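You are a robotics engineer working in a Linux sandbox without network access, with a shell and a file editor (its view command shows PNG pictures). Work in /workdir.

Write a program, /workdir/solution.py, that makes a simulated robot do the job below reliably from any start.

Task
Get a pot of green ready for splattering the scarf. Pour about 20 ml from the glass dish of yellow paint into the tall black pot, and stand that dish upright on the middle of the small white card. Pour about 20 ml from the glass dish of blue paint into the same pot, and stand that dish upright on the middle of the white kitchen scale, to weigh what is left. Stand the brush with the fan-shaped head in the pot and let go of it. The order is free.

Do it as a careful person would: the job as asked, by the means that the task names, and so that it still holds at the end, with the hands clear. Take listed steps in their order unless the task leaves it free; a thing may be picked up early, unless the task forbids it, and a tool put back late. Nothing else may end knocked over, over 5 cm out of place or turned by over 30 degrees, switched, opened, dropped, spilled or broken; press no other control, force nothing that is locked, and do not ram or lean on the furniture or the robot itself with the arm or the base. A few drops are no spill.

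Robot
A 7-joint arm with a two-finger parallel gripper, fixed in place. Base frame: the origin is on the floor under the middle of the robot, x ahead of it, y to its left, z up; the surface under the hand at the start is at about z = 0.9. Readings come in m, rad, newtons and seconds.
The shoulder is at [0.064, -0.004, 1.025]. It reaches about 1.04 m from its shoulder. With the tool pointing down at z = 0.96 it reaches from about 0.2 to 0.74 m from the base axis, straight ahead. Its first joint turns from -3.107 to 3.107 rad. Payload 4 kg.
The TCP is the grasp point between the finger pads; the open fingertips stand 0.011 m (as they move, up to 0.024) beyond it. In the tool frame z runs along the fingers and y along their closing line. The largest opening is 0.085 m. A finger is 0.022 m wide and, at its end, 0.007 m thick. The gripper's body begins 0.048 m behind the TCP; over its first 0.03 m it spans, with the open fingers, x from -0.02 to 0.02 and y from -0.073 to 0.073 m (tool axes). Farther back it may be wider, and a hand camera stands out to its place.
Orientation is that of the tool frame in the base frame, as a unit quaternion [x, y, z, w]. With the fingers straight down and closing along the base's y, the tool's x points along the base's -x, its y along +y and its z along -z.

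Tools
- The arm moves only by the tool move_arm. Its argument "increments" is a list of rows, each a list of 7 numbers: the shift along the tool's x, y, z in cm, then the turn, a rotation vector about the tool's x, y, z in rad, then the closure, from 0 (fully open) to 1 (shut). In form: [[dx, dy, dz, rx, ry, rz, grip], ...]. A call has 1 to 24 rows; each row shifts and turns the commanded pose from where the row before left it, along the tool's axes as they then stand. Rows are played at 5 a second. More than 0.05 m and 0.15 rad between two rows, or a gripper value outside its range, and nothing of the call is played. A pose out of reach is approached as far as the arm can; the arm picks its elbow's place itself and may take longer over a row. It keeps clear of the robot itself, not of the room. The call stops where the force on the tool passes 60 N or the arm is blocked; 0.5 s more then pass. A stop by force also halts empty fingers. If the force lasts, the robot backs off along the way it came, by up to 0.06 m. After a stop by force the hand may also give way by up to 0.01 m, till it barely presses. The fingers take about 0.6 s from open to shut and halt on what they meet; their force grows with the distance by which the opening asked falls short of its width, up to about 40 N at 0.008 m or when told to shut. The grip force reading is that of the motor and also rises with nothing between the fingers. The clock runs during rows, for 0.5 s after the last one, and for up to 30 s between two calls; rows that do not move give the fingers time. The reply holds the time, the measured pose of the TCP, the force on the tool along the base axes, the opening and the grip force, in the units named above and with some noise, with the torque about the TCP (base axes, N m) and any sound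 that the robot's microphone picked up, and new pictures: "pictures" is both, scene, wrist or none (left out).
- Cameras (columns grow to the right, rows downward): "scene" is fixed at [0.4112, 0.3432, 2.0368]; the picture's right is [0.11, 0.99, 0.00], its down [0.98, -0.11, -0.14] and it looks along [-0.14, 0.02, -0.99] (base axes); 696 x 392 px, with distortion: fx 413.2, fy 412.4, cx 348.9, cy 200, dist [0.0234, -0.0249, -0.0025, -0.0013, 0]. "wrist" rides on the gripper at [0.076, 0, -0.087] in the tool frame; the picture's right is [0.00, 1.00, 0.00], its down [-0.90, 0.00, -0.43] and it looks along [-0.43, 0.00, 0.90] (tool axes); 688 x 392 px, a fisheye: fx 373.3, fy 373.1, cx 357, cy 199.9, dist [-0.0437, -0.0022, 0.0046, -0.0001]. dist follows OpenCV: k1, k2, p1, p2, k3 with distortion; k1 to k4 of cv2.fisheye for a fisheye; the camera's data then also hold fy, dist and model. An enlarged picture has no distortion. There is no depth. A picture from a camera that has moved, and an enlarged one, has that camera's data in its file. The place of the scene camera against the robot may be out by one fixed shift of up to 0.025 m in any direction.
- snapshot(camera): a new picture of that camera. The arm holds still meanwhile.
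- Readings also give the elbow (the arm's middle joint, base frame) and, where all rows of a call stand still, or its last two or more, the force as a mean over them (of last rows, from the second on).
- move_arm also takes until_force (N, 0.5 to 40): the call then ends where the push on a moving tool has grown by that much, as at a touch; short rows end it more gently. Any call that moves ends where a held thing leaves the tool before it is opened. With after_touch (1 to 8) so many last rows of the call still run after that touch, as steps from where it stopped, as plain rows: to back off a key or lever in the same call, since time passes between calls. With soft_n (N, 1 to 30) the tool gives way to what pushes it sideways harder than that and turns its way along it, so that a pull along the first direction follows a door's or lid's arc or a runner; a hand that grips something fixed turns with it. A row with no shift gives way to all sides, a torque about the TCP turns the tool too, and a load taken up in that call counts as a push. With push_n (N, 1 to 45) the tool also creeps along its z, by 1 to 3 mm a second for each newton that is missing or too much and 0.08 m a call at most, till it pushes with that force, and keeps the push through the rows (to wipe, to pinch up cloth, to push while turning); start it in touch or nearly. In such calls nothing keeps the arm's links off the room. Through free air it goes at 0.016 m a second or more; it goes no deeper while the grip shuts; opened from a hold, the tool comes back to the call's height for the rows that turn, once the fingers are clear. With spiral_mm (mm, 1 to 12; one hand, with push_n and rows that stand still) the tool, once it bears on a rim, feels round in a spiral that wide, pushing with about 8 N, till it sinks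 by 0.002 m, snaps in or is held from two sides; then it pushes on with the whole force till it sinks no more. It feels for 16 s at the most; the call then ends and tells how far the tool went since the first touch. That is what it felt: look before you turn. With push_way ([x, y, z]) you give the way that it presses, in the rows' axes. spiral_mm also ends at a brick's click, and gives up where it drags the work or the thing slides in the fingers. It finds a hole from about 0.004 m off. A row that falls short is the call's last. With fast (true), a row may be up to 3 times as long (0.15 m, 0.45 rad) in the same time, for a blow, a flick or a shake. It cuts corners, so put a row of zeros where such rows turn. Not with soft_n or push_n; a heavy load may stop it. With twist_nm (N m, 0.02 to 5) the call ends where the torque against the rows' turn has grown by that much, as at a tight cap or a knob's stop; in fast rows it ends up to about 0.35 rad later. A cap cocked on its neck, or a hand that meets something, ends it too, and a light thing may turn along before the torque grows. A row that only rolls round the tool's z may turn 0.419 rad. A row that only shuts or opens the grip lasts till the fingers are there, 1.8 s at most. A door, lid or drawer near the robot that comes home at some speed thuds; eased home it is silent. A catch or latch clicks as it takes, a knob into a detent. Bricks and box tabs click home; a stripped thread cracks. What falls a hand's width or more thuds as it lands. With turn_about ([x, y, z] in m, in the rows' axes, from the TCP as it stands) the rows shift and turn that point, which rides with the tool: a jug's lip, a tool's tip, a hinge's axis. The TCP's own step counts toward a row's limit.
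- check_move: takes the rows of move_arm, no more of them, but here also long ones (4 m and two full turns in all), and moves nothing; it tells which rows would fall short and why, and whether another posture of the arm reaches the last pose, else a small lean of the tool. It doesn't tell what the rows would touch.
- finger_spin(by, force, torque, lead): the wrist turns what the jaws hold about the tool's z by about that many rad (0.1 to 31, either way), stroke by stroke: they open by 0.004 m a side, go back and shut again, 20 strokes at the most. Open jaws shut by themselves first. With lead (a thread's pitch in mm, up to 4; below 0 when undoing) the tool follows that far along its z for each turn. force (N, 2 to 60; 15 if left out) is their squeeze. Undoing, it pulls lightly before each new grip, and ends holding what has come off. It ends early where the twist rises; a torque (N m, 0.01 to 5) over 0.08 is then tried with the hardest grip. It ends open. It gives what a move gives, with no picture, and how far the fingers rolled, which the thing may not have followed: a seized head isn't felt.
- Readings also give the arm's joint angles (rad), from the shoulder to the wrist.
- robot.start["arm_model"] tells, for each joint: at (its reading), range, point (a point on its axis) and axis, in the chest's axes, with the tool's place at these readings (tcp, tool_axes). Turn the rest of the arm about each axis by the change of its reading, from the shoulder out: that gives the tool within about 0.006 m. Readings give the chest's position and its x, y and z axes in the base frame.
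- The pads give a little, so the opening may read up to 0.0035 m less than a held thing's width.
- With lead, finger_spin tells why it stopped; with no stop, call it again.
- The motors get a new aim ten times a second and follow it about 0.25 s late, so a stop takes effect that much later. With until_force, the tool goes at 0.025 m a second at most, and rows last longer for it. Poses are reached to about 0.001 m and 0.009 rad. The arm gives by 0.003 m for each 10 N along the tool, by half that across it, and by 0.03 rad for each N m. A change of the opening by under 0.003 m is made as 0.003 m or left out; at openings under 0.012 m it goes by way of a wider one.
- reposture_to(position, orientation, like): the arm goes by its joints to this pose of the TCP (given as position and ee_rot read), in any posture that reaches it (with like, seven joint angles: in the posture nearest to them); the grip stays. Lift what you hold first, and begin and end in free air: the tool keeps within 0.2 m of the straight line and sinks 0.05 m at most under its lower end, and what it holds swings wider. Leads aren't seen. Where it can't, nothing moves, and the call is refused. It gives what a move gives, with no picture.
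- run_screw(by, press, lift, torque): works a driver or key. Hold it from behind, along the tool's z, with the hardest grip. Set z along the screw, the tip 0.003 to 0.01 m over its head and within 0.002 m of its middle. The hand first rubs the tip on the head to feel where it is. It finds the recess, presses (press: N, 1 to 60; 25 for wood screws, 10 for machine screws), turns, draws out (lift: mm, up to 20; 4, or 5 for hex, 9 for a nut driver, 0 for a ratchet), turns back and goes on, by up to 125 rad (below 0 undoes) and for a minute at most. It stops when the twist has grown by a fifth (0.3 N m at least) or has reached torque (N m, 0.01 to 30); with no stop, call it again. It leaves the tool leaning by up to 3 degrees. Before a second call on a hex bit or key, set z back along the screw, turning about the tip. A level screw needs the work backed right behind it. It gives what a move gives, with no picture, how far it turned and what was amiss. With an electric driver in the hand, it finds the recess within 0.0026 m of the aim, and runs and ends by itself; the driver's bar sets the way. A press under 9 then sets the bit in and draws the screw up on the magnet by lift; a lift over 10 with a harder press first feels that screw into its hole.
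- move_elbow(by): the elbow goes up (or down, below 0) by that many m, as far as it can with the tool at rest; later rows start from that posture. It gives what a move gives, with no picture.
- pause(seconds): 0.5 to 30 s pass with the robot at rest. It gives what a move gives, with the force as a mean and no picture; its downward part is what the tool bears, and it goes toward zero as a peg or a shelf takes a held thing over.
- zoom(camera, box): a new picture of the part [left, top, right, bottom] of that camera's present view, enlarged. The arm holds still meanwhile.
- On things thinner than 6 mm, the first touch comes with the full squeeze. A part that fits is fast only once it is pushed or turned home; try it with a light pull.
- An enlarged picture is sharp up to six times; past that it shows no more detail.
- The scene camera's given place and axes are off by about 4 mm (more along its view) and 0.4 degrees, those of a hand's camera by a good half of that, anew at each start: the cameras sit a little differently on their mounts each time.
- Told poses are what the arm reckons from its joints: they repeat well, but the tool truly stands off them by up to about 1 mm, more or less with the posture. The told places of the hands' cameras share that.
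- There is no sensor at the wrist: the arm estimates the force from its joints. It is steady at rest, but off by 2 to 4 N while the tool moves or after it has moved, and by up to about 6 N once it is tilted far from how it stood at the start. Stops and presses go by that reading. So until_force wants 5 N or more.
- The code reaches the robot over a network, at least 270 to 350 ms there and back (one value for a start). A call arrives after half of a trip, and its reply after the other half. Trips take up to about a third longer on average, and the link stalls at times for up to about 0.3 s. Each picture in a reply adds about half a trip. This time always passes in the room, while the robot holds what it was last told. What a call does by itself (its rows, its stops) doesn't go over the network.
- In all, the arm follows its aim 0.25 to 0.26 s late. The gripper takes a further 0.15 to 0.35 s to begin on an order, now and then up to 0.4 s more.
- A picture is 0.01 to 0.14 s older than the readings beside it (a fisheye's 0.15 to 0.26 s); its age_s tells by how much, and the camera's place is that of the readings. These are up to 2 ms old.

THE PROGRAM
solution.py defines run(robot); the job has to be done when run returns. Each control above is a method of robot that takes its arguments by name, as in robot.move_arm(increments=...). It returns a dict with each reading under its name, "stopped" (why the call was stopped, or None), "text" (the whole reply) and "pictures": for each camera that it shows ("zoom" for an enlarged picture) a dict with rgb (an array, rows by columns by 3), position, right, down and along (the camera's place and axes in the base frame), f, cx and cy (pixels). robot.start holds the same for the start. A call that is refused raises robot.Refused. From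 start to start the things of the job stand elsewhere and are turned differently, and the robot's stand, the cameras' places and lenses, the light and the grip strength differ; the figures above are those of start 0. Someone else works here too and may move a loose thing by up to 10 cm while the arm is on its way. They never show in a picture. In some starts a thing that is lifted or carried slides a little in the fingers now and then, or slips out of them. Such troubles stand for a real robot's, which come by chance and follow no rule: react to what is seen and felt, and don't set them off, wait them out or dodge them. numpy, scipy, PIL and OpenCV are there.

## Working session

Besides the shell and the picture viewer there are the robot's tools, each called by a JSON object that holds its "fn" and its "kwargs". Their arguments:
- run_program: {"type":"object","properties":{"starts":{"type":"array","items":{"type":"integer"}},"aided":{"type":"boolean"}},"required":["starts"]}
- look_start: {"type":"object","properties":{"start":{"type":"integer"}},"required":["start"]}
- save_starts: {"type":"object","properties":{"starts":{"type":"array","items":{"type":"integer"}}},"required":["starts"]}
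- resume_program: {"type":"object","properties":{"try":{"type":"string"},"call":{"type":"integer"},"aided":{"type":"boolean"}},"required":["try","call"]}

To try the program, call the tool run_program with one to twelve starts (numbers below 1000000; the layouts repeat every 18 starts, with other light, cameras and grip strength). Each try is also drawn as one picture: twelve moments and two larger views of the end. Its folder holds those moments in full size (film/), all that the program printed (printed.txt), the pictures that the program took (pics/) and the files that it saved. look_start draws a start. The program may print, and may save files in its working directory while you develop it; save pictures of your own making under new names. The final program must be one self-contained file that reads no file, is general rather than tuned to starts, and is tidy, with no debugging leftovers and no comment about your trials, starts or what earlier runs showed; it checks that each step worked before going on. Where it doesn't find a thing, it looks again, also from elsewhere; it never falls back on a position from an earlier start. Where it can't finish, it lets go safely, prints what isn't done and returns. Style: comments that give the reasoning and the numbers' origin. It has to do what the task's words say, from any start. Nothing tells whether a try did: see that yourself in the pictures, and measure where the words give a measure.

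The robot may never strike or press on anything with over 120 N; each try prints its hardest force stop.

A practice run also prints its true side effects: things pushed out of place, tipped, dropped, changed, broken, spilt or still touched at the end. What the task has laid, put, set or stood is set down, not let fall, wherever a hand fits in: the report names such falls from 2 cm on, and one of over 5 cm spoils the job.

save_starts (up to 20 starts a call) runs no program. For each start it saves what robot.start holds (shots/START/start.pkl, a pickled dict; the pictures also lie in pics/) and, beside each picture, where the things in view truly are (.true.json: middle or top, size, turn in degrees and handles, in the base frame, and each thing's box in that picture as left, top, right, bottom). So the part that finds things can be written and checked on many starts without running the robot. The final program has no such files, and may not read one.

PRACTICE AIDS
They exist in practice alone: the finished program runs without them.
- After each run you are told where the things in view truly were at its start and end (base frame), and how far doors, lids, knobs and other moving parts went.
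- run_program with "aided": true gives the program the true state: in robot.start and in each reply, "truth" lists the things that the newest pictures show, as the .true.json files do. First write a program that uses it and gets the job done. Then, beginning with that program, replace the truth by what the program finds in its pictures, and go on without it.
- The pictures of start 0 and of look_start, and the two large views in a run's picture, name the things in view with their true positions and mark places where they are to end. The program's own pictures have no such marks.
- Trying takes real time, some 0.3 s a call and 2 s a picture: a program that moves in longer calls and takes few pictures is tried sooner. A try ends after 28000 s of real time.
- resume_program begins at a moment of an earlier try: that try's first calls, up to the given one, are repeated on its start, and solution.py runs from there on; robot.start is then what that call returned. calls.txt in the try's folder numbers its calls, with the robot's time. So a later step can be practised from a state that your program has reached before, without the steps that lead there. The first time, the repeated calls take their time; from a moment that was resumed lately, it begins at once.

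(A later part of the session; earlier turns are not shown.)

```bash
cd /workdir; cat dev/e_job.py
```

```text
# ----------------------------------------------------------------- the job

LEAN = np.radians(20)         # makes the hand's camera look nearly straight down
CARRY_Z = POT_TOP + 0.065     # of the TCP: a held dish passes 3.5 cm over the pot
LOOK_Z = POT_TOP + 0.145      # of the TCP: the whole scale fits into the picture
LIFT_SPEED = 0.06             # m/s: things are taken up gently, as the dishes are full
BRUSH_GRIP = 0.6              # 34 mm open: the tips hardly sink as they shut from there
CAMERA = np.array([0.076, 0.0, -0.087])
DISH_BOX = [220, 112, 500, 392]     # where a dish between the fingers shows in the picture
RIM_OVER_TCP = 0.006          # held any deeper, a dish makes the fingers curl round it
SEAT_NOISE = (0.006, 0.002)   # the most that seat_of() changes for a dish that hasn't slid
DOSE = 20e-6 / (np.pi * BORE_RADIUS ** 2)     # 20 ml, as a drop of the level: 7 mm
LOOKOUTS = [at_height(SHOULDER + radius * heading(np.radians(azimuth)), TABLE_Z)
            for radius in (0.55, 0.35, 0.72) for azimuth in (0, 45, 90, -45)]

# What the dishes are stood on: its size, and how far its middle lies from its outline's.
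MARKS = {"card": (CARD_SIZE, 0.0), "scale": (SCALE_SIZE, PAN_SHIFT)}

# Seen from above, as rounded boxes: half length, half width, radius, and the top's height.
OUTLINES = {"pot": (0, 0, POT_RADIUS, POT_TOP),
            "yellow": (0, 0, DISH_RADIUS, SCALE_TOP + DISH_HEIGHT),
            "blue": (0, 0, DISH_RADIUS, SCALE_TOP + DISH_HEIGHT),
            "scale": (SCALE_SIZE[0] / 2, SCALE_SIZE[1] / 2, 0, SCALE_TOP)}


def hand_balls(opening):
    """Balls that cover the hand: their x, y and z in the tool frame, and their radii."""
    half = opening / 2
    finger = [(0, half + 0.004, 0.008, 0.012), (0, half + 0.012, -0.018, 0.016),
              (0, 0.4 * half + 0.036, -0.052, 0.024)]
    body = [(0, 0, -0.100, 0.046), (0, 0, -0.150, 0.046), (-0.030, 0, -0.116, 0.036)]
    camera = [(0.085, 0, -0.100, 0.032), (0.050, 0, -0.110, 0.025)]
    return np.array(finger + [(x, -y, z, r) for x, y, z, r in finger] + body + camera)


def gap_beside(name, place, points):
    """How far points lie outside a thing's outline, seen from above."""
    half_length, half_width, radius, _ = OUTLINES[name]
    along, across = np.abs(place.offsets(points))
    return np.maximum(np.hypot(np.maximum(along - half_length, 0),
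                               np.maximum(across - half_width, 0)) - radius, 0)


def look_pose(aim, turn=0.0):
    """The camera sees `aim` 11 degrees ahead: midway between the fingers and the picture's top."""
    yaw = outward(aim) + turn
    eye = tool_axes(yaw, LEAN) @ CAMERA
    tcp = aim - eye - (LOOK_Z + eye[2] - aim[2]) * np.tan(np.radians(11)) * heading(yaw)
    radius = np.clip(apart(tcp, SHOULDER), 0.22, 0.65)      # the reach at this height
    return Pose(at_height(SHOULDER + radius * heading(outward(tcp)), LOOK_Z), yaw, LEAN)


class Job:
    """The steps of the task.  Each can be begun anew from wherever a trouble left it."""

    def __init__(self, robot):
        self.arm = Arm(robot)
        self.places = {}          # where each thing was last seen
        self.full = {}            # a dish's paint depth before any was poured
        self.tilts = {}           # how far a dish has been tilted over the pot
        self.dosed, self.doubted = set(), set()
        self.regrips = {"yellow": 0, "blue": 0}
        self.taken_from = None    # the pose in which the present load was gripped
        self.rim = None           # a held dish's rim in the tool frame,
        self.level_lean = LEAN    # the lean at which it is level,
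        self.seat = None          # where it last sat in the hand,
        self.slid = False         # whether it has slid since it was gripped,
        self.eye_error = 0.0      # and by how much the camera sees it too high
        self.head = None          # a held brush's head in the tool frame

    # Finding things

    def note(self, picture, names):
        """Things seen in passing.  Only a clear sight replaces an earlier one: the robot's
        dark stand, or a thing cut by the picture's edge, can score up to about 0.65.
        """
        for name in names:
            place = FINDERS[name](picture)
            if place and (name not in self.places or place.score > 0.7):
                self.places[name] = place

    def may_be_near(self, name, point):
        """A thing that was never seen clearly may be anywhere."""
        place = self.places.get(name)
        return place is None or place.score < 0.8 or apart(place.point, point) < 0.3

    def survey(self):
        for camera in ("scene", "wrist"):
            self.note(self.arm.develop(camera, self.arm.robot.start["pictures"][camera]),
                      [name for name in FINDERS if name not in self.places])
        first = self.places.get("yellow")
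        self.arm.unwind(look_pose(first.point if first else LOOKOUTS[0]))

    def hints(self, name):
        """Where a thing was last seen, where the scene camera has it, and then a search."""
        yield self.places.pop(name, None)
        yield FINDERS[name](self.arm.picture("scene"))
        for lookout in LOOKOUTS:
            yield (FINDERS[name](self.arm.go_and_look(look_pose(lookout)))
                   or FINDERS[name](self.arm.picture("scene")))

    def locate(self, name):
        """A thing's place, once the hand's camera has found it right where it was aimed."""
        for count, place in enumerate(self.hints(name)):
            for _ in range(3):
                if place is None:
                    break
                aim = place.point
                picture = self.arm.go_and_look(look_pose(aim, turn=(0.0, 0.5, -0.5)[count % 3]))
                place = FINDERS[name](picture)
                if place and apart(place.point, aim) < 0.04:
                    self.note(picture, [other for other in OUTLINES
                                        if other != name and self.may_be_near(other, aim)])
                    self.places[name] = place
                    return place
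        raise Lost(f"{name} is not to be found")

    def confirm(self, name, **known):
        """A last look from where the hand is, in case the thing was moved while it came."""
        before, place = self.places[name], FINDERS[name](self.arm.picture("wrist"), **known)
        if place is None:
            raise Trouble(f"{name} is no longer where it was")
        self.places[name] = place
        if apart(place.point, before.point) > 0.015 or abs(wrap(place.yaw - before.yaw)) > 0.15:
            raise Trouble(f"{name} has been moved")
        return place

    def doubt(self, name):
        """A close view shows only part of a thing, so it sends the hand back just once."""
        if name not in self.doubted:
            self.doubted.add(name)
            raise Trouble(f"{name} seems to have been moved")

    def floor_under(self, point):
        scale = self.places.get("scale")
        return SCALE_TOP if scale and gap_beside("scale", scale, point) == 0 else TABLE_Z

    # Choosing a pose

    def clearance(self, pose, opening):
        balls = hand_balls(opening)
        centres = pose.where(balls[:, :3])
        gaps = [np.hypot(gap_beside(name, place, centres),
                         np.maximum(centres[:, 2] - OUTLINES[name][3], 0)) - balls[:, 3]
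                for name, place in self.places.items()
                if name in OUTLINES and gap_beside(name, place, pose.point) > 0]
        return np.min(gaps, initial=1.0)

    def roomiest(self, poses, opening, way_there):
        """The pose that is in reach and leaves the hand most room; 2.5 cm is room enough.

        `poses` come in the order of liking, and `way_there` gives the way to one.
        """
        rooms = np.array([self.clearance(pose, opening) for pose in poses])
        liking = np.minimum(rooms, 0.025) - np.linspace(0, 0.008, len(poses))
        for i in np.argsort(-liking):
            if rooms[i] > -0.003 and self.arm.can_follow(way_there(poses[i])):
                return poses[i]
        raise Trouble("there is no room for the hand")

    def dish_pose(self, point, lean, pivot=(0.0, 0.0, 0.0)):
        """A dish is round, so the hand may come with any yaw."""
        turns = np.radians(sorted(range(-150, 151, 10), key=abs))
        poses = [Pose(point, outward(point) + turn, lean, pivot=pivot) for turn in turns]
        return self.roomiest(poses, 0.085, lambda pose: [self.over(pose), pose])

    @staticmethod
    def over(pose):
        return pose.moved((CARRY_Z - pose.tcp[2]) * UP)

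    # The dishes

    def gauge(self, colour):
        """Read how the dish sits between the fingers, and return its paint's depth."""
        pose, held = self.arm.pose, bool(self.arm.load)
        # A held dish may have slid down, by as much as the pads are long.
        guesses = [Rim(pose.where(self.rim) + (self.eye_error - slide) * UP, pose.yaw,
                       self.level_lean - pose.lean) for slide in ((0.0, 0.015) if held else (0.0,))]
        for _ in range(2):
            picture = self.arm.picture("wrist", DISH_BOX)
            # Of two fits about as good, the one that has turned less is the likelier.
            support, rim = max((fit_rim(picture, guess, free_pitch=held) for guess in guesses),
                               key=lambda fit: fit[0] - 100 * abs(fit[1].pitch - guesses[0].pitch))
            if support >= 30:
                self.rim = (rim.centre - self.eye_error * UP - pose.tcp) @ pose.axes * [1, 0, 1]
                before, self.seat = self.seat, seat_of(rim, picture)
                # The pitch is read only to 2 degrees or so: a dish that hasn't slid keeps its own.
                change = pose.lean + rim.pitch - self.level_lean
                self.slid = held and (self.slid or abs(change) > np.radians(3)
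                                      or np.any(np.abs(self.seat - before) > SEAT_NOISE))
                if self.slid:
                    self.level_lean += change
                return paint_depth(picture, rim, colour)
        raise Trouble(f"the {colour} dish does not show between the fingers")

    def foot(self):
        """The middle of a held dish's underside, in the tool frame."""
        return self.rim - DISH_HEIGHT * UP @ tool_axes(0.0, self.level_lean)

    def pick_dish(self, colour):
        dish = self.locate(colour)
        floor = self.floor_under(dish.point)
        rim_z = floor + DISH_HEIGHT
        grasp = self.dish_pose(at_height(dish.point, rim_z - RIM_OVER_TCP), LEAN)
        hover = rim_z + 0.027         # the tips are 1 cm over the rim
        self.arm.move(self.over(grasp))
        self.arm.move(grasp.at(hover), speed=0.15)
        dish = self.confirm(colour, floor=floor)
        grasp = Pose(at_height(dish.point, grasp.point[2]), grasp.yaw, LEAN)
        self.arm.move(grasp.at(hover))
        if self.arm.feel(grasp, speed=0.025):
            raise Trouble("the fingers met something on their way down")
        # The dish stands at a known height, which tells the camera's error on its mount.
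        self.rim = RIM_OVER_TCP * UP @ grasp.axes
        self.level_lean, self.eye_error = self.arm.pose.lean, 0.0
        depth = self.gauge(colour)
        self.eye_error = self.arm.pose.where(self.rim)[2] - rim_z
        self.rim -= self.eye_error * UP @ grasp.axes * [1, 0, 1]
        if colour not in self.tilts:
            if depth is None:
                raise Trouble(f"the level of the {colour} paint cannot be read")
            # Paint that has been shaken reads too high, so the lowest level counts.
            self.full[colour] = max(depth, self.full.get(colour, 0.0))
        self.taken_from = grasp.at(floor)
        self.arm.grasp("dish")
        self.arm.move(self.over(grasp), speed=LIFT_SPEED)
        del self.places[colour]

    def check_grip(self, colour):
        """A dish that has slid is stood down and gripped afresh, as a degree of pitch is 2 ml.

        If it keeps sliding, its pitch as read has to do, unless it hangs by its rim or far askew.
        """
        self.gauge(colour)
        sunk = RIM_OVER_TCP - (tool_axes(0.0, self.level_lean) @ self.rim)[2]
        unsafe = sunk > 0.012 or abs(self.level_lean - LEAN) > np.radians(12)
        if unsafe or (self.slid and self.regrips[colour] < 5):
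            self.regrips[colour] += 1
            self.put_back()
            self.places[colour] = Place(self.taken_from.point)
            raise Trouble(f"the {colour} dish had slid in the fingers")

    def pouring(self, pot, yaw, swing, tilt):
        """The dish tilted towards `yaw + swing`, about its lip on that side.

        The lip is 6 mm past the pot's middle, so paint that creeps down the glass
        before it drops falls inside too, and high enough for the level dish's foot.
        """
        level, way = tool_axes(yaw, self.level_lean), yaw + swing
        axes = Rotation.from_rotvec(tilt * heading(way + np.pi / 2)).as_matrix() @ level
        return Pose.of(at_height(pot.point, POT_TOP + DISH_HEIGHT + 0.014) + 0.006 * heading(way),
                       axes, yaw, pivot=self.rim + DISH_RADIUS * heading(way) @ level)

    def pour(self, colour):
        self.check_grip(colour)
        pot = self.locate("pot")
        rest = self.full[colour] + DOSE
        tilt = self.tilts.get(colour) or tilt_for(rest)
        # Tilting sideways keeps the wrist in reach.  For a far pot the hand points more
        # outwards, and the lip is chosen to one side, still well clear of the finger.
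        for turn, swing in np.radians([(90, 0), (-90, 0), (65, 25), (-65, -25),
                                       (120, 0), (-120, 0)]):
            yaw = outward(pot.point) + turn
            if self.arm.can_follow([self.pouring(pot, yaw, swing, t) for t in (0.0, tilt + 0.15)]):
                break
        else:
            raise Trouble("the pot is out of reach for pouring")
        self.arm.move(self.pouring(pot, yaw, swing, 0.0))
        for _ in range(3):
            self.check_grip(colour)
            pot = self.confirm("pot", least=0.46)     # the dish hides half of it
            self.arm.move(self.pouring(pot, yaw, swing, 0.0))
            self.tilts[colour] = tilt
            self.arm.move(self.pouring(pot, yaw, swing, tilt), spin=0.22)
            self.arm.wait(5.0)        # the stream has thinned to drips by then
            self.arm.move(self.pouring(pot, yaw, swing, 0.0), spin=0.26)
            self.arm.wait(3.0)        # for the last drips, and for the level to settle
            # Stirred paint reads up to 5 ml too full, while the tilt doses to about 2 ml.  So
            # only 8 ml or more are made up for, and by halves.  But a dish that slid may have
            # turned back: that one is tilted as far once more, which cannot overdo the dose.
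            depth = self.gauge(colour)
            if depth is None or depth > rest - (0.15 if self.slid else 0.4) * DOSE:
                break
            if not self.slid:
                tilt += (tilt_for(rest) - tilt_for(depth)) / 2
        self.dosed.add(colour)

    def set_down(self, pose, mark=None):
        """Lower the load from 3 cm above `pose` until it bears on something, and let go."""
        self.arm.move(self.over(pose))
        self.arm.move(pose.moved(0.03 * UP), speed=0.15)
        if mark and not outline_in_place(self.arm.picture("wrist"), self.places[mark],
                                         MARKS[mark][0]):
            self.doubt(mark)
        if not self.arm.feel(pose.moved(-0.015 * UP)):
            raise Trouble("there is nothing to set it down on")
        self.arm.fingers(0.0 if self.arm.load == "dish" else BRUSH_GRIP)

    def middle_of(self, mark):
        place = self.locate(mark)
        return place.point + MARKS[mark][1] * heading(place.yaw)

    def stand_dish(self, colour, mark):
        middle = self.middle_of(mark)
        self.gauge(colour)
        stand = self.dish_pose(middle, self.level_lean, self.foot())
        self.set_down(stand, mark)
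        self.places[colour] = Place(middle)
        self.level_lean = self.arm.pose.lean
        depth = self.gauge(colour)
        self.arm.move(self.over(stand))
        return depth

    def use_dish(self, colour, mark):
        if not self.arm.load:
            self.pick_dish(colour)
        if colour not in self.dosed:
            self.pour(colour)
        depth = self.stand_dish(colour, mark)
        middle = self.middle_of(mark)
        dish = find_dish(self.arm.picture("wrist"), colour, middle[2])
        if dish is None or apart(dish.point, middle) > 0.012:
            raise Trouble(f"the {colour} dish is not on the middle of the {mark}")
        amount = f"about {20 * (depth - self.full[colour]) / DOSE:.0f} ml" if depth else "most"
        print(f"By its level, {amount} of the {colour} is poured; the dish stands "
              f"{1000 * apart(dish.point, middle):.0f} mm from the middle of the {mark}.")

    # The brush

    def pick_brush(self):
        """Grip the handle near its tail, with the head on the camera's side.

        Then the fingers stay outside the pot, and leaning back turns the head down.
        """
        def grasp(brush, yaw, lean, from_tail):
            spot = brush.point + (from_tail - BRUSH_LENGTH / 2) * heading(brush.yaw)
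            return Pose(at_height(spot, TABLE_Z), yaw + wrap(brush.yaw - yaw), lean,
                        pivot=(0.0, 0.0, 0.023))      # the tips of nearly shut fingers

        def lookout(pose):
            return Pose(at_height(brush.point, CARRY_Z + 0.01), pose.yaw, np.radians(12))

        brush = self.locate("brush")
        turn = wrap(brush.yaw - outward(brush.point))
        turns = [turn] if abs(turn) < 2.6 else [turn, turn - np.sign(turn) * 2 * np.pi]
        pose = self.roomiest([grasp(brush, outward(brush.point) + turn, lean, from_tail)
                              for turn in turns for from_tail in (0.035, 0.022, 0.048)
                              for lean in np.radians([12, 0, -12])],
                             0.034, lambda pose: [lookout(pose), self.over(pose), pose])
        from_tail = BRUSH_LENGTH / 2 - apart(pose.point, brush.point)
        self.arm.move(lookout(pose))
        brush = self.confirm("brush")
        pose = grasp(brush, pose.yaw, pose.lean, from_tail)
        self.arm.grip = BRUSH_GRIP
        self.arm.move(self.over(pose))
        self.arm.move(pose.at(TABLE_Z + 0.018), speed=0.15)
        if not tail_in_place(self.arm.picture("wrist"), brush):
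            self.doubt("brush")
        # The handle is only 7 mm thick, so the table is felt for; beyond its edge there is none.
        touched = self.arm.feel(pose.at(TABLE_Z - 0.008))
        self.arm.move(self.arm.pose.moved(0.002 * UP) if touched else pose.at(TABLE_Z + 0.003))
        self.taken_from = self.arm.pose
        head = brush.point + BRUSH_LENGTH / 2 * heading(brush.yaw)
        self.head = (head - self.arm.pose.tcp) @ self.arm.pose.axes * [1, 0, 1]
        self.arm.grasp("brush")
        self.arm.move(self.over(pose), speed=LIFT_SPEED)

    def way_into_pot(self, pot, turn, radius):
        """Turn the brush head down, nearer the robot if need be, and bring it into the pot.

        It ends 12 degrees off upright with its head off the middle, which is
        near to how it will lean on the rim, so that it hardly moves when let go.
        """
        yaw, flat = outward(pot.point) + turn, self.taken_from.lean
        turning = SHOULDER + min(radius, apart(pot.point, SHOULDER)) * heading(outward(pot.point))
        heads = [at_height(turning, POT_TOP + 0.035)] + [
            at_height(pot.point, z) + ahead * heading(yaw) for z, ahead in (
                (POT_TOP + 0.025, -0.008), (POT_FLOOR + 0.05, 0.009), (POT_FLOOR - 0.015, 0.021))]
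        return [Pose(heads[0], yaw, flat, pivot=self.head)] + [
            Pose(head, yaw, flat - np.radians(78), pivot=self.head) for head in heads]

    def stand_brush(self):
        if not self.arm.load:
            self.pick_brush()
        pot = self.locate("pot")
        ways = (self.way_into_pot(pot, turn, radius) for radius in (0.46, 0.38)
                for turn in np.radians([-120, 120, -90, 90, -150, 150]))
        way = next((way for way in ways if self.arm.can_follow(way)), None)
        if way is None:
            raise Trouble("the pot is out of reach for the brush")
        flat, upright, above, inside, bottom = way
        for pose in (flat, upright, above):
            self.arm.move(pose)
        self.arm.move(inside, speed=0.08)
        self.arm.feel(bottom, speed=0.02)
        if self.arm.pose.where(self.head)[2] > POT_FLOOR + 0.03:     # it may slide in the grip
            raise Trouble("the brush does not come down on the pot's floor")
        if not wall_hides_handle(self.arm.picture("wrist"), pot):
            raise Trouble("the brush is not inside the pot")
        self.arm.fingers(0.3)
        self.arm.wait(1.0)
        back = self.arm.pose.moved(-0.08 * self.arm.pose.axes[:, 2])
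        self.arm.move(back, speed=0.1)
        self.arm.grip = 0.0
        self.arm.move(back.at(LOOK_Z))
        self.back_off()
        pot = self.locate("pot")
        if not handle_in_mouth(self.arm.picture("wrist"), pot):
            raise Trouble("the brush does not stand in the pot")
        print("The brush stands in the pot.")

    # Getting out of trouble

    def back_off(self):
        """Straight up to free air, with a dish level again; empty fingers open only there."""
        pose, load = self.arm.pose, self.arm.load
        lowest = pose.where(self.head)[2] if load == "brush" else pose.tcp[2] - 0.03
        rise = max(CARRY_Z - 0.03 - lowest, 0.0)
        lean = self.level_lean if load == "dish" else pose.lean
        free = Pose(pose.tcp + rise * UP, pose.yaw, lean)
        if not self.arm.can_follow([free]):       # then slant towards the middle of the reach
            away = 0.04 * np.sign(0.45 - apart(pose.tcp, SHOULDER)) * heading(outward(pose.tcp))
            self.arm.move(pose.moved(away + 0.04 * UP), speed=LIFT_SPEED)
            free = free.moved(away)
        self.arm.move(free, speed=0.12)
        if not load and self.arm.grip:
            self.arm.fingers(0.0)
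        # A hand that lies on its back can be brought upright only near the robot.
        if self.arm.pose.lean < -np.radians(30):
            pose = self.arm.pose
            inward = SHOULDER + min(apart(pose.tcp, SHOULDER), 0.42) * heading(outward(pose.tcp))
            for lean in (pose.lean, 0.0):
                self.arm.move(Pose(at_height(inward, max(pose.tcp[2], LOOK_Z)), pose.yaw, lean))

    def put_back(self):
        """Set the load down where it was taken from."""
        if self.arm.load:
            pose = self.taken_from
            if self.arm.load == "dish":
                pose = Pose(pose.point, pose.yaw, self.level_lean, pivot=self.foot())
            self.arm.move(self.arm.pose.at(max(self.arm.pose.tcp[2], LOOK_Z)))
            self.set_down(pose)
            self.arm.move(self.over(pose))

    def attempt(self, step, *arguments, tries=15):
        """Do a step, beginning it anew after a trouble; tell whether it got done."""
        for count in range(tries):
            try:
                if count:
                    self.back_off()
                if count == 9:        # a trouble that lasts may come from the grip
                    self.put_back()
                step(*arguments)
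                return True
            except Trouble as trouble:
                print(f"Trouble: {trouble}.")
                if isinstance(trouble, Lost):
                    break
        return False


def run(robot):
    job = Job(robot)
    job.survey()
    # The brush comes last, as it would stand in the way of pouring.
    steps = (
        ("pouring the yellow and standing its dish on the card", job.use_dish, "yellow", "card"),
        ("pouring the blue and standing its dish on the scale", job.use_dish, "blue", "scale"),
        ("standing the brush in the pot", job.stand_brush))
    for what, step, *arguments in steps:
        if job.arm.load or not job.attempt(step, *arguments):     # each step needs an empty hand
            print(f"Not done: {what}.")
            job.attempt(job.back_off, tries=2)
            job.attempt(job.put_back, tries=3)
```

```bash
cd /workdir; cat dev/a_head.py dev/d_arm.py
```

```text
"""Mix a pot of green: 20 ml of yellow, 20 ml of blue, then the fan brush.

Things are found in top-down views made from the cameras' pictures, and found
again just before they are used, as they may have been moved.  A dish is dosed
by its tilt: the paint's level tells how much it holds, and a dish held at a
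given tilt runs down to a known rest.  The level is read again afterwards.

Lengths are in m and angles in rad, in the base frame, unless said otherwise.
The hand's attitude is given by `yaw`, the compass direction of its camera side
(tool x), and `lean`, by how much the fingers point towards that side.
"""
from functools import partial

import cv2
import numpy as np
from scipy import ndimage
from scipy.optimize import least_squares
from scipy.spatial.transform import Rotation

UP = np.array([0.0, 0.0, 1.0])

# The things' sizes and looks, as measured in the cameras' pictures.
TABLE_Z = 0.900
PAPER_TINT = np.array([0.18, 0.23])           # of the table's brown cover, in neutral light
DISH_RADIUS, DISH_HEIGHT = 0.0345, 0.036
RING_RADIUS = 0.0328          # the dark line that shows on the glass rim
BORE_RADIUS, BORE_DEPTH = 0.0301, 0.0296      # the dish's inside
POT_RADIUS, POT_TOP, POT_FLOOR = 0.040, TABLE_Z + 0.125, TABLE_Z + 0.008
CARD_SIZE, CARD_TOP = (0.127, 0.089), TABLE_Z + 0.001
SCALE_SIZE, SCALE_TOP = (0.220, 0.170), TABLE_Z + 0.018
PAN_SHIFT = 0.018             # the display takes one end, so the pan lies off centre
BRUSH_LENGTH, BRUSH_Z = 0.189, TABLE_Z + 0.004

# The arm, from the task's text and its model.
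SHOULDER = np.array([0.064, 0.0, 1.025])
HAND_LENGTH = 0.310           # from the wrist's bend to the TCP


class Trouble(Exception):
    """A step did not work out; it may when it is begun anew."""


class Lost(Trouble):
    """A thing was not found, even by a search."""


def heading(yaw):
    return np.array([np.cos(yaw), np.sin(yaw), 0.0])


def outward(point):
    """The compass direction from the shoulder to a point."""
    return np.arctan2(point[1] - SHOULDER[1], point[0] - SHOULDER[0])


def wrap(angle):
    return (angle + np.pi) % (2 * np.pi) - np.pi


def at_height(point, z):
    return np.array([point[0], point[1], z])


def apart(a, b):
    """The distance of two points as seen from above."""
    return float(np.hypot(a[0] - b[0], a[1] - b[1]))


def ramp(value, zero, one):
    """A soft threshold: 0 at `zero`, 1 at `one`."""
    return np.clip((value - zero) / (one - zero), 0.0, 1.0)


def tool_axes(yaw, lean):
    """The tool's x, y and z axes as the columns of a matrix."""
    ahead = heading(yaw)
    x = ahead * np.cos(lean) + UP * np.sin(lean)
    z = ahead * np.sin(lean) - UP * np.cos(lean)
    return np.column_stack([x, np.cross(z, x), z])




# ------------------------------------------------------------------ moving

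class Pose:
    """An attitude of the hand, with the tool point `pivot` put at `point`."""

    def __init__(self, point, yaw, lean, roll=0.0, pivot=(0.0, 0.0, 0.0)):
        self.point, self.pivot = np.asarray(point, float), np.asarray(pivot, float)
        self.yaw, self.lean, self.roll = yaw, lean, roll
        self.axes = Rotation.from_rotvec(roll * heading(yaw)).as_matrix() @ tool_axes(yaw, lean)
        self.tcp = self.point - self.axes @ self.pivot

    @classmethod
    def of(cls, point, axes, near_yaw, pivot=(0.0, 0.0, 0.0)):
        """Yaw is counted on past a half turn, as the last joint cannot go round and round."""
        yaw = near_yaw + wrap(np.arctan2(axes[0, 1], -axes[1, 1]) - near_yaw)
        return cls(point, yaw, np.arctan2(axes[2, 0], -axes[2, 2]), -np.arcsin(axes[2, 1]), pivot)

    def where(self, tool_point):
        return self.tcp + np.asarray(tool_point) @ self.axes.T

    def moved(self, shift):
        return Pose(self.point + shift, self.yaw, self.lean, self.roll, self.pivot)

    def at(self, z):
        return self.moved((z - self.point[2]) * UP)

    def near(self, other, distance):
        """A turn counts by what it makes at 15 cm, the length of a held brush."""
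        askew = Rotation.from_matrix(self.axes.T @ other.axes).magnitude()
        return max(np.linalg.norm(self.tcp - other.tcp), 0.15 * askew) < distance

    def towards(self, goal, shares):
        """Poses on the way to `goal`.  Its pivot swings round the shoulder, clear of the robot."""
        def polar(pose):
            point = pose.where(goal.pivot)
            return np.array([outward(point), apart(point, SHOULDER), point[2],
                             pose.yaw, pose.lean, pose.roll])

        start, change = polar(self), polar(goal) - polar(self)
        return [Pose(at_height(SHOULDER + radius * heading(azimuth), z), *angles, goal.pivot)
                for azimuth, radius, z, *angles in start + np.outer(shares, change)]


class Arm:
    """The robot's controls in terms of poses, with every move and every hold checked."""

    # The opening on a dish and on the brush's handle, with the pads' give.
    OPENINGS = {"dish": (0.058, 0.073), "brush": (0.0025, 0.012)}

    def __init__(self, robot):
        self.robot, self.grip, self.load = robot, 0.0, None
        start = robot.start
        self.take(start, outward(start["position"]) + start["joint angles"][6])
        self.gains = {camera: white_balance(start["pictures"][camera]["rgb"])
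                      for camera in ("scene", "wrist")}
        self.side_error = side_error(Picture(start["pictures"]["wrist"], start, True))

    def take(self, reading, near_yaw):
        self.reading = reading
        axes = Rotation.from_quat(reading["ee_rot"]).as_matrix()
        self.pose = Pose.of(reading["position"], axes, near_yaw)

    def call(self, control, **arguments):
        try:
            return getattr(self.robot, control)(**arguments)
        except self.robot.Refused as refusal:
            raise Trouble(f"{control} was refused: {refusal}") from None

    def fits(self, load):
        least, most = self.OPENINGS[load]
        return least < self.reading["opening"] < most

    def check_hold(self):
        gone = "left the tool" in (self.reading["stopped"] or "")
        if self.load and (gone or not self.fits(self.load)):
            load, self.load = self.load, None
            raise Trouble(f"the {load} has slipped out of the fingers")

    def rows(self, poses):
        return [[*map(float, (b.tcp - a.tcp) @ a.axes * 100),
                 *map(float, Rotation.from_matrix(a.axes.T @ b.axes).as_rotvec()), self.grip]
                for a, b in zip([self.pose, *poses], poses)]

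    def can_follow(self, goals):
        shares = np.linspace(0, 1, min(24 // len(goals), 6) + 1)[1:]
        poses = [pose for a, b in zip([self.pose, *goals], goals) for pose in a.towards(b, shares)]
        return "fall short" not in self.call("check_move", increments=self.rows(poses))["text"]

    def glide(self, goal, speed, spin, **options):
        """Go to `goal`, easing in and out so that paint doesn't slosh; tell why it stopped."""
        start = self.pose
        steps = np.array(self.rows(start.towards(goal, np.arange(1, 17) / 16)))
        seconds = 16 * np.pi / 2 * max(np.linalg.norm(steps[:, :3], axis=1).max() / 100 / speed,
                                       np.linalg.norm(steps[:, 3:6], axis=1).max() / spin)
        rows = max(int(np.ceil(5 * seconds)), 3)
        calls = int(np.ceil(rows / 24))       # the arm rests between calls, so each one is eased
        eased = (1 - np.cos(np.linspace(0, np.pi, int(np.ceil(rows / calls)) + 1)[1:])) / 2
        for done in range(calls):
            poses = start.towards(goal, (done + eased) / calls)
            reading = self.call("move_arm", increments=self.rows(poses), pictures="none", **options)
            self.take(reading, poses[len(poses) // 2].yaw)
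            self.check_hold()
            if self.reading["stopped"] or not self.pose.near(poses[-1], 0.02):
                break
        return self.reading["stopped"]

    def move(self, goal, speed=0.22, spin=0.65):
        """A move through free air.  The top speeds lie just under the limits of a row."""
        for _ in range(3):            # if it falls short, it may get there with the elbow elsewhere
            stopped = self.glide(goal, speed, spin)
            if stopped:
                raise Trouble(stopped)
            if self.pose.near(goal, 0.003):
                return
        raise Trouble("the arm does not get to its pose")

    def feel(self, goal, speed=0.012):
        """Creep towards `goal`; tell whether something was in the way.

        The force reading swings by up to 4 N either way in motion, so 9 N is
        asked for, and a touch counts only if a second push gets no farther.
        """
        for push in range(8):
            before = self.pose.tcp
            stopped = self.glide(goal, speed, 0.2, until_force=9)
            if stopped and push and np.linalg.norm(self.pose.tcp - before) < 0.002:
                return True
            if not stopped and self.pose.near(goal, 0.004):
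                return False
        raise Trouble("the arm does not get to its pose")

    def fingers(self, grip):
        self.grip, self.load = grip, None
        rows = [[0.0] * 6 + [grip]] * 3
        self.take(self.call("move_arm", increments=rows, pictures="none"), self.pose.yaw)

    def grasp(self, load):
        """Shut the fingers; if they hold anything but `load`, open them as they were."""
        before = self.grip
        self.fingers(1.0)
        if not self.fits(load):
            self.fingers(before)
            raise Trouble(f"the fingers missed the {load}")
        self.load = load

    def wait(self, seconds):
        self.take(self.call("pause", seconds=seconds), self.pose.yaw)
        self.check_hold()

    def unwind(self, goal):
        """Go by the joints to the posture with the elbow up and the last joint at mid range."""
        like = [float(outward(goal.tcp)), 0.4, 0.0, 1.2, 0.0, 1.2, 0.0]
        orientation = Rotation.from_matrix(goal.axes).as_quat()
        try:
            reading = self.robot.reposture_to(position=goal.tcp.tolist(),
                                              orientation=orientation.tolist(), like=like)
        except self.robot.Refused:
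            return                    # the present posture has to do
        self.take(reading, goal.yaw)

    def go_and_look(self, goal):
        """With the upper arm upright, joints 1 and 3 wind against each other from move to move,
        till the shoulder is in the hand's way.  That is undone here, high up and with no load.
        """
        self.move(goal)
        if not self.load and abs(self.reading["joint angles"][2]) > 0.5:
            self.unwind(goal)
        return self.picture("wrist")

    def picture(self, camera, box=None):
        reply = (self.call("zoom", camera=camera, box=box) if box
                 else self.call("snapshot", camera=camera))
        return self.develop(camera, reply["pictures"]["zoom" if box else camera])

    def develop(self, camera, data):
        return Picture(data, self.reading, camera == "wrist", self.gains[camera],
                       self.load, self.side_error)
```

```bash
cd /workdir; cat dev/b_see.py
```

```text
# ------------------------------------------------------------------ seeing

def tint_of(rgb):
    """Red over green and green over blue, as logarithms: the same in light and in shade."""
    return -np.diff(np.log(rgb + 4), axis=-1)


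def white_balance(rgb):
    """Gains that undo a camera's colour cast, by giving the table's paper its true tint.

    Whatever the cast, the paper is the warmest large thing in a view of the table.
    No gain is below 1, so a white that was cut off at 255 stays white.
    """
    pixels = np.asarray(rgb, np.float32).reshape(-1, 3)
    pixels = pixels[pixels[:, 1] > 45]                      # the tint of dark pixels is noise
    tints = tint_of(pixels)
    tints = tints[np.abs(tints[:, 0] - tints[:, 1]) < 0.3]  # leaves out red and yellow paint
    warmth = tints.sum(1)
    paper = np.percentile(warmth, 97)
    for _ in range(4):
        alike = np.abs(warmth - paper) < 0.15               # a third of the way to grey
        paper = np.median(warmth[alike])
    log_gains = np.cumsum([0.0, *(np.median(tints[alike], axis=0) - PAPER_TINT)])
    return np.exp(log_gains - log_gains.min()).astype(np.float32)


class Picture:
    """A camera's picture that can be asked for the colour at points in the room."""

    def __init__(self, data, reading, on_hand, gains=1.0, load=None, side_error=0.0):
        self.data, self.on_hand, self.load = data, on_hand, load
        self.rgb = np.minimum(np.asarray(data["rgb"], np.float32) * gains, 255)
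        self.tcp = np.asarray(reading["position"], float)
        self.axes = Rotation.from_quat(reading["ee_rot"]).as_matrix()
        self.eye = np.asarray(data["position"], float) - on_hand * side_error * self.axes[:, 1]
        self.elbow = np.asarray(reading["elbow"], float)
        self.opening = reading["opening"]

    def pixels(self, points):
        """Columns and rows of points, by OpenCV's lens models."""
        cam = self.data
        x, y, z = ((points - self.eye) @ np.asarray(cam[k]) for k in ("right", "down", "along"))
        k = cam.get("dist")
        if k is not None and cam.get("model") == "fisheye":
            r = np.hypot(x, y) + 1e-9
            t = np.arctan2(r, z)
            gain = t * np.polyval([k[3], k[2], k[1], k[0], 1.0], t * t) / r
            a, b = x * gain, y * gain
        else:
            z = np.maximum(z, 1e-3)
            a, b = x / z, y / z
            if k is not None:
                r2 = np.minimum(a * a + b * b, 2.0)   # the polynomial folds back far outside
                gain = np.polyval([k[4], k[1], k[0], 1.0], r2)
                a, b = (a * gain + 2 * k[2] * a * b + k[3] * (r2 + 2 * a * a),
                        b * gain + 2 * k[3] * a * b + k[2] * (r2 + 2 * b * b))
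        return cam["cx"] + cam["f"] * a, cam["cy"] + cam.get("fy", cam["f"]) * b

    def colours(self, points):
        """The colours at a grid of points, and whether each lies inside the picture."""
        u, v = self.pixels(points)
        rows, columns = self.rgb.shape[:2]
        inside = (u >= 1) & (u <= columns - 2) & (v >= 1) & (v <= rows - 2)
        rgb = cv2.remap(self.rgb, u.astype(np.float32), v.astype(np.float32),
                        cv2.INTER_LINEAR, borderMode=cv2.BORDER_REPLICATE)
        return rgb, inside

    def hidden(self, points):
        """Which points the robot itself, or what it holds, keeps from this camera."""
        rays = points - self.eye
        rays /= np.linalg.norm(rays, axis=-1, keepdims=True)

        def passes(centre, radius):
            to_centre = centre - self.eye
            return to_centre @ to_centre - (rays @ to_centre) ** 2 < radius ** 2

        if not self.on_hand:
            wrist = self.tcp - HAND_LENGTH * self.axes[:, 2]
            links = ((self.tcp - 0.04 * self.axes[:, 2], wrist, 0.07),
                     (wrist, self.elbow, 0.05), (self.elbow, SHOULDER, 0.05))
            return np.any([passes(a + (b - a) * s, radius) for a, b, radius in links
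                           for s in np.linspace(0, 1, 8)], axis=0)
        # The fingers fill the view below their tips, but for the gap between them.
        eye, way = (self.eye - self.tcp) @ self.axes, rays @ self.axes
        x_at_tips = eye[0] + way[..., 0] * (0.026 - eye[2]) / np.maximum(way[..., 2], 1e-3)
        y_at_pads = np.abs(way[..., 1]) * (eye[0] + 0.012) / np.maximum(-way[..., 0], 1e-3)
        half_gap = 0.0 if self.load else self.opening / 2 - 0.006
        hidden = (x_at_tips < 0.018) & (y_at_pads >= half_gap) & (y_at_pads < 0.12)
        if self.load == "dish":
            hidden |= passes(self.tcp - 0.010 * UP, 0.041)
        elif self.load == "brush":
            hidden |= np.abs(way[..., 1]) < 0.075     # 1 cm a side at the handle's distance
        return hidden | (rays[..., 2] > -0.45)        # grazing views are too smeared to use

    def paper(self):
        """The colour of the table's brown paper, which all other colours are judged against."""
        pixels = self.rgb[::3, ::3].reshape(-1, 3)
        tint = tint_of(pixels)
        brown = np.all((tint > 0.1) & (tint < 0.55), axis=1) & (pixels[:, 1] > 45)
        return np.median(pixels[brown], axis=0) if brown.sum() > 50 else pixels.mean(axis=0)


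def side_error(picture):
    """How far along the closing line the hand's camera sees things off their place.

    A dish leaves the open fingers only 8 mm a side, and the camera's mount may
    take half of that.  The fingers truly mirror each other about the TCP.
    """
    step = 0.0002
    y, z = np.meshgrid(np.arange(-400, 401) * step, np.arange(-0.03, 0.006, 0.001))
    finger_sides = np.stack([np.full_like(y, 0.011), y, z], axis=-1)
    rgb, _ = picture.colours(picture.tcp + finger_sides @ picture.axes.T)
    edges = np.tanh(20 * ndimage.gaussian_filter1d(np.log(rgb.mean(-1) + 15), 2, axis=1, order=1))
    shift = max(range(-60, 61), key=lambda n: -np.sum(edges * np.roll(edges[:, ::-1], n, axis=1)))
    return shift * step / 2


def paint_index(rgb, colour):
    """Near 0 for paper, white and grey in any light; about 1 or more for this paint."""
    r, g, b = np.moveaxis(np.log(rgb + 8), -1, 0)
    return 2 * g - b - r if colour == "yellow" else b - r


class TopView:
    """What a picture shows of a level plane within the arm's reach, as a map."""

    STEP = 0.0025             # about the scene camera's pixel on the table

    def __init__(self, picture, z, reach=0.85):
        coarse = self.grid(np.arange(-0.3, 0.9, 0.02), np.arange(-0.9, 0.9, 0.02), z)
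        shown = coarse[picture.colours(coarse)[1] & ~picture.hidden(coarse)]
        low, high = (shown.min(0), shown.max(0)) if len(shown) else (coarse[0, 0],) * 2
        self.points = self.grid(*(np.arange(low[i] - 0.06, high[i] + 0.06, self.STEP)
                                  for i in (0, 1)), z)
        self.rgb, inside = picture.colours(self.points)
        self.seen = (inside & ~picture.hidden(self.points)).astype(np.float32)
        self.paper = picture.paper()
        self.bright = self.rgb / self.paper
        # How far a colour's tint has come on the way from grey (0) to the paper's (1).
        brown = tint_of(self.rgb) @ PAPER_TINT / (PAPER_TINT @ PAPER_TINT)
        self.white = ramp(brown, 0.7, 0.4) * ramp(self.bright[..., 2], 1.0, 1.35)
        on_paper = (np.abs(brown - 1.1) < 0.5) * self.seen
        window = (int(0.3 / self.STEP),) * 2
        on_table = cv2.blur(on_paper, window) > 0.25 * cv2.blur(self.seen, window)
        radius = np.hypot(self.points[..., 0], self.points[..., 1])
        self.allowed = on_table & (radius > 0.25) & (radius < reach)

    @staticmethod
    def grid(xs, ys, z):
        return np.stack([*np.meshgrid(xs, ys), np.full((len(ys), len(xs)), z)], axis=-1)

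    def offsets(self, size, yaw=0.0):
        """A pattern's cells, as distances from its middle along and across `yaw`."""
        n = int(size / self.STEP) + 1
        x, y = np.meshgrid(*[np.arange(-n, n + 1) * self.STEP] * 2)
        return x * np.cos(yaw) + y * np.sin(yaw), y * np.cos(yaw) - x * np.sin(yaw)

    def mean(self, values, cells, unseen):
        """The mean of `values` under a pattern, at each place; unseen cells count `unseen`."""
        filled = ((values - unseen) * self.seen).astype(np.float32)
        weights = cells.astype(np.float32) / cells.sum()
        return cv2.filter2D(filled, -1, weights, borderType=cv2.BORDER_CONSTANT) + unseen

    def contrast(self, values, inner, outer):
        """1 where `values` fill the inner cells and none of the outer; unseen parts give 0.3."""
        return self.mean(values, inner, 0.65) - self.mean(values, outer, 0.35)

    def peak(self, score):
        """The best score and its place: the middle of its plateau."""
        score = np.where(self.allowed, score, -1.0)
        best = np.unravel_index(score.argmax(), score.shape)
        labels, _ = ndimage.label(score > score[best] - 0.04)
        return float(score[best]), self.points[labels == labels[best]].mean(axis=0)


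class Place:
    """Where a thing is; `yaw` is the direction of its length, if it has one."""

    def __init__(self, point, yaw=0.0, score=0.0):
        self.point, self.yaw, self.score = np.asarray(point, float), yaw, score

    def offsets(self, points):
        """The distances of points from the thing's middle, along it and across it."""
        return [(points - self.point) @ heading(self.yaw + turn) for turn in (0.0, np.pi / 2)]

    def strip(self, along, across):
        """The grid of points at these distances."""
        return (self.point + along[:, None, None] * heading(self.yaw)
                + across[None, :, None] * heading(self.yaw + np.pi / 2))


def find_dish(picture, colour, floor=TABLE_Z):
    """A disc of paint as wide as a dish's bore, about 2 cm above what the dish stands on."""
    view = TopView(picture, floor + 0.02)
    radius = np.hypot(*view.offsets(0.055))
    paint = ramp(paint_index(view.rgb, colour), 0.35, 0.6) * (view.bright.max(-1) > 0.7)
    score, point = view.peak(view.contrast(paint, radius < 0.030, np.abs(radius - 0.048) < 0.005))
    return Place(point, score=score) if score > 0.6 else None


def find_pot(picture, least=0.52):
    """The pot's dark mouth.  Its glossy outside mirrors the table and is of no use."""
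    view = TopView(picture, POT_TOP, reach=0.78)
    radius = np.hypot(*view.offsets(0.055))
    dark = ramp(view.bright[..., ::2].mean(-1), 0.55, 0.35)    # not green, which the paint gives
    score, point = view.peak(view.contrast(dark, radius < 0.036, np.abs(radius - 0.046) < 0.005))
    return Place(point, score=score) if score > least else None


def beyond_outline(along, across, size):
    return np.maximum(np.abs(along) - size[0] / 2, np.abs(across) - size[1] / 2)


def find_white_rectangle(view, size):
    """Only a band along the outline counts, so a thing standing in the middle does no harm."""
    found = []
    for yaw in np.radians(np.arange(0, 180, 5)):
        beyond = beyond_outline(*view.offsets(np.hypot(*size) / 2 + 0.015, yaw), size)
        score, point = view.peak(view.contrast(view.white, np.abs(beyond + 0.006) < 0.005,
                                               np.abs(beyond - 0.007) < 0.006))
        found.append(Place(point, yaw, score))
    best = max(found, key=lambda place: place.score)
    # A corner of the scarf has two of the four sides, and so scores a little over a half.
    return best if best.score > 0.65 else None


def find_card(picture):
    return find_white_rectangle(TopView(picture, CARD_TOP), CARD_SIZE)


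def find_scale(picture):
    """The scale's body; `yaw` points from its display to its pan."""
    view = TopView(picture, SCALE_TOP)
    scale = find_white_rectangle(view, SCALE_SIZE)
    if scale is None:
        return None
    along, across = scale.offsets(view.points)
    marked = {}
    for side in (1, -1):
        end = (np.abs(side * along - 0.085) < 0.015) & (np.abs(across) < 0.068)
        if view.seen[end].mean() > 0.9:
            red = view.rgb[end][:, 0]
            marked[side] = np.mean(red < 0.85 * np.percentile(red, 70))
    # Display and button cover a third of their end, the maker's name a twentieth of the other.
    if len(marked) == 2:
        display = max(marked, key=marked.get)
    elif marked:
        (side, share), = marked.items()
        display = side if share > 0.18 else -side
    else:
        display = -np.sign(np.cos(scale.yaw - outward(scale.point)))   # facing its user
    scale.yaw += np.pi * (display > 0)
    return scale


def find_brush(picture):
    """The brush's middle; `yaw` points from its tail to its head."""
    view = TopView(picture, BRUSH_Z)
    # The handle is a thin ridge in the blue channel, which the brown paper is poor in.
    blue = np.log(view.rgb[..., 2] + 8)
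    ridge = ramp(blue - cv2.morphologyEx(blue, cv2.MORPH_OPEN, np.ones((7, 7))), 0.1, 0.45)
    found = []
    for yaw in np.radians(np.arange(0, 180, 4)):
        along, across = view.offsets(0.075, yaw)
        beside = view.mean(np.maximum(view.white, ridge),
                           (np.abs(along) < 0.07) & (np.abs(np.abs(across) - 0.012) < 0.004), 0.35)
        score, point = view.peak(view.mean(ridge, (np.abs(along) < 0.07) & (np.abs(across) < 0.002),
                                           0.3) - beside)
        found.append(Place(point, yaw, score))
    brush = max(found, key=lambda place: place.score)
    return trace_brush(picture, brush) if brush.score > 0.45 else None


def trace_brush(picture, brush):
    """Lay the line exactly on the handle, then tell the head from the tail."""
    along, across = np.arange(-0.15, 0.15, 0.001), np.arange(-0.016, 0.0161, 0.0005)
    middle = np.abs(across) < 0.008
    for _ in range(3):
        points = brush.strip(along, across)
        rgb, inside = picture.colours(points)
        seen = inside & ~picture.hidden(points)
        blue = np.log(rgb[..., 2] + 8)
        ground = np.maximum(blue[:, :8].mean(1), blue[:, -8:].mean(1))
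        handle = ramp(blue - ground[:, None], 0.15, 0.45) * seen * middle
        weight = handle.sum(1) * (np.abs(along) < 0.06)
        if np.count_nonzero(weight) < 30:
            return None
        slope, shift = np.polyfit(along, handle @ across / (handle.sum(1) + 1e-6), 1, w=weight)
        brush = Place(brush.point + shift * heading(brush.yaw + np.pi / 2),
                      brush.yaw + np.arctan(slope))
    white = handle.max(1)
    # Bristles are yellower than paper or floor by 0.06 to 0.13 of the paint's index.
    yellow = paint_index(rgb, "yellow") - np.median(paint_index(rgb, "yellow")[seen])
    bristles = ramp((yellow * seen)[:, np.abs(across) < 0.01].mean(1), 0.02, 0.08)

    def between(values, way, tail, near, far):
        from_tail = (along - tail) * way
        return values[(from_tail >= near) & (from_tail < far)].mean()

    # From the tail: nothing before it, 14 cm of white, a metal ferrule, 2 cm of tan bristles.
    fit, way, tail = max(
        (between(white, way, tail, 0, 0.14) + between(white, way, tail, 0, 0.01) / 2
         - between(white, way, tail, -0.01, 0) / 2 - between(white, way, tail, 0.172, 0.187) / 2
         + between(bristles, way, tail, 0.172, 0.187), way, tail)
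        for way in (1, -1) for tail in -way * np.arange(0.04, 0.125, 0.001))
    # The scene camera is too far off to show bristles; it only says where to look.
    if picture.on_hand and between(bristles, way, tail, 0.172, 0.187) < 0.25:
        return None
    return Place(brush.point + (tail + way * BRUSH_LENGTH / 2) * heading(brush.yaw),
                 brush.yaw + np.pi * (way < 0), fit)


def outline_in_place(picture, place, size):
    """From close above: does what shows of a white rectangle's outline lie where it lay?"""
    view = TopView(picture, place.point[2])
    beyond = beyond_outline(*place.offsets(view.points), size)
    inner, outer = (view.white[(np.abs(beyond - gap) < 0.004) & (view.seen > 0)]
                    for gap in (-0.010, 0.010))
    return min(inner.size, outer.size) > 0 and inner.mean() - outer.mean() > 0.75


def tail_in_place(picture, brush):
    """From close above: does the white handle still begin where it began?"""
    from_tail, across = np.arange(-0.02, 0.08, 0.001), np.arange(-0.011, 0.0111, 0.001)
    blue = picture.colours(brush.strip(from_tail - BRUSH_LENGTH / 2, across))[0][..., 2]
    handle = blue[:, 4:-4].max(1) > 1.3 * np.maximum(blue[:, 0], blue[:, -1])
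    return handle[from_tail > 0.008].mean() > 0.8 and handle[from_tail < -0.008].mean() < 0.5


def wall_hides_handle(picture, pot):
    """Seen from the side, the pot's dark wall lies in front of a brush that is inside."""
    facing = np.arctan2(*(picture.eye - pot.point)[1::-1])
    wall = np.array([[pot.point + POT_RADIUS * heading(facing + angle) - down * UP
                      for angle in np.linspace(-0.5, 0.5, 41)] for down in (0.008, 0.012, 0.016)])
    # The wall is far darker than the table, the white handle brighter.
    return np.percentile(picture.colours(wall)[0].mean(-1), 95) < np.median(picture.rgb)


def handle_in_mouth(picture, pot):
    """Seen from above, a standing brush's white handle crosses the pot's dark mouth."""
    view = TopView(picture, POT_TOP)
    mouth = np.linalg.norm(view.points - pot.point, axis=-1) < POT_RADIUS - 0.008
    return np.sum(view.bright[mouth][:, 2] > 0.9) >= 8      # 1 cm of handle


FINDERS = {"yellow": partial(find_dish, colour="yellow"), "blue": partial(find_dish, colour="blue"),
           "pot": find_pot, "card": find_card, "scale": find_scale, "brush": find_brush}
```

```bash
cd /workdir; ls runs | tail -20; ls runs/037_start502; cat runs/037_start502/printed.txt; sed -n 95,140p runs/037_start502/calls.txt | cut -c1-260; cat dev/build.sh; cat dev/z_rec.py
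```

```text
035_start210
035_start438
036_start200
036_start202
036_start209
036_start322
036_start398
036_start438
037_start500
037_start501
037_start502
037_start503
037_start504
037_start505
037_start506
037_start507
037_start508
037_start509
037_start510
037_start511
calls.txt
film
film.png
pics
printed.txt
solution.py
By its level, about 21 ml of the yellow is poured; the dish stands 3 mm from the middle of the card.
By its level, about 17 ml of the blue is poured; the dish stands 2 mm from the middle of the scale.
Trouble: brush seems to have been moved.
Trouble: the brush does not stand in the pot.
Trouble: there is no room for the hand.
Trouble: there is no room for the hand.
Trouble: there is no room for the hand.
Trouble: there is no room for the hand.
Trouble: there is no room for the hand.
Trouble: there is no room for the hand.
Trouble: there is no room for the hand.
Trouble: there is no room for the hand.
Trouble: there is no room for the hand.
Trouble: there is no room for the hand.
Trouble: there is no room for the hand.
Trouble: there is no room for the hand.
Trouble: there is no room for the hand.
Not done: standing the brush in the pot.
95 200.7 s move_arm
96 202.9 s move_arm
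97 206.3 s move_arm
98 209.7 s move_arm
99 210.0 s snapshot
100 212.4 s move_arm
101 212.8 s snapshot
102 214.2 s check_move
103 219.6 s move_arm
104 219.9 s snapshot
105 222.8 s move_arm
106 225.2 s move_arm
107 225.5 s snapshot
108 229.3 s move_arm
109 231.1 s move_arm
110 232.5 s move_arm
111 234.4 s move_arm
112 239.6 s move_arm
113 243.0 s move_arm
114 246.5 s move_arm
115 246.9 s snapshot
116 247.3 s check_move
117 251.0 s move_arm
118 254.6 s move_arm
119 258.8 s move_arm
120 260.7 s move_arm
121 263.5 s move_arm
122 267.1 s move_arm
123 270.6 s move_arm
124 272.3 s move_arm
125 272.6 s snapshot
126 274.8 s move_arm
127 276.6 s pause
128 278.9 s move_arm
129 280.7 s move_arm
130 281.0 s check_move
131 282.4 s move_arm
132 284.1 s move_arm
133 288.9 s move_arm
134 292.3 s move_arm
135 295.7 s move_arm
136 296.0 s snapshot
137 296.5 s snapshot
138 297.1 s check_move
139 298.5 s move_arm
140 300.5 s move_arm
#!/bin/bash
cd /workdir/dev
if [ "$1" = dev ]; then cat a_head.py b_see.py c_gauge.py d_arm.py e_job.py z_rec.py $2 > ../solution.py
else cat a_head.py b_see.py c_gauge.py d_arm.py e_job.py > ../solution.py; fi
python3 -c "import ast;ast.parse(open('../solution.py').read())" && wc -l ../solution.py


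# ---- development only: record every call
import pickle, time, traceback
_run = run
class _Rec:
    def __init__(s, robot):
        s._r = robot; s.start = robot.start; s.Refused = robot.Refused; s.log = [dict(name='start', kw={}, rep=robot.start, at='')]
    def __getattr__(s, name):
        f = getattr(s._r, name)
        def g(**kw):
            at = '>'.join('%s:%d' % (x.name, x.lineno) for x in traceback.extract_stack()[:-1] if x.name not in ('call', 'attempt', 'run', '<module>', 'glide') and 'solution' in x.filename)
            rep = f(**kw)
            s.log.append(dict(name=name, kw=kw, rep=rep, at=at))
            return rep
        return g
_gauge = Job.gauge
def _g(self, colour):
    d = _gauge(self, colour)
    print('  gauge t=%.0f %s %s rim %s lean %.1f depth %s slid %s seat %s' % (self.arm.reading['clock'], traceback.extract_stack()[-2].name, colour, np.round(self.rim * 1000, 1), np.degrees(self.level_lean), d and round(d * 1000, 1), self.slid, np.round(self.seat * [120, 1000], 1)))
    return d
Job.gauge = _g
def run(robot):
    r = _Rec(robot)
    try:
        _run(r)
        for e in r.log[::-1]:
            t = [t for t in e['rep'].get('truth') or [] if t['name'] == 'kitchen scale pan']
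            if t: break
        pic = Picture(robot.start['pictures']['scene'], robot.start, False)
        sc = find_scale(Picture(r.snapshot(camera='scene')['pictures']['scene'], r.log[-2]['rep'] if 'elbow' in r.log[-2]['rep'] else robot.start, False)) or find_scale(pic)
        if sc:
            u, v = pic.pixels(sc.point)
            r.zoom(camera='scene', box=[int(max(u - 60, 0)), int(max(v - 60, 0)), int(min(u + 60, 696)), int(min(v + 60, 392))])
    finally:
        pickle.dump(r.log, open('log.pkl', 'wb'))
```

```bash
cd /workdir; cat > solution.py <<'E'
import numpy as np, pickle
from PIL import Image
def run(robot):
    s = robot.start
    print(s['position'], s['ee_rot'], s['opening'], s['ft_force'], s.get('stopped'))
    print(s['text'][:1500])
    for cam in ('scene', 'wrist'):
        r = robot.snapshot(camera=cam)
        for t in r.get('truth') or []:
            if 'brush' in t['name'] or 'pot' in t['name']:
                print(cam, t)
    robot.zoom(camera='scene', box=[300, 130, 480, 270])
E
ls runs/037_start502/pics | tail -30; ls runs/037_start502/film
```

```text
182_wrist.json
182_wrist.png
186_wrist.json
186_wrist.png
189_wrist.json
189_wrist.png
191_wrist.json
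191_wrist.png
197_wrist.json
197_wrist.png
202_wrist.json
202_wrist.png
208_wrist.json
208_wrist.png
213_wrist.json
213_wrist.png
218_wrist.json
218_wrist.png
224_wrist.json
224_wrist.png
229_wrist.json
229_wrist.png
234_wrist.json
234_wrist.png
239_wrist.json
239_wrist.png
245_wrist.json
245_wrist.png
250_wrist.json
250_wrist.png
00_0s.png
01_22s.png
02_54s.png
03_73s.png
04_99s.png
05_121s.png
06_157s.png
07_188s.png
08_240s.png
09_289s.png
10_350s.png
11_403s.png
```

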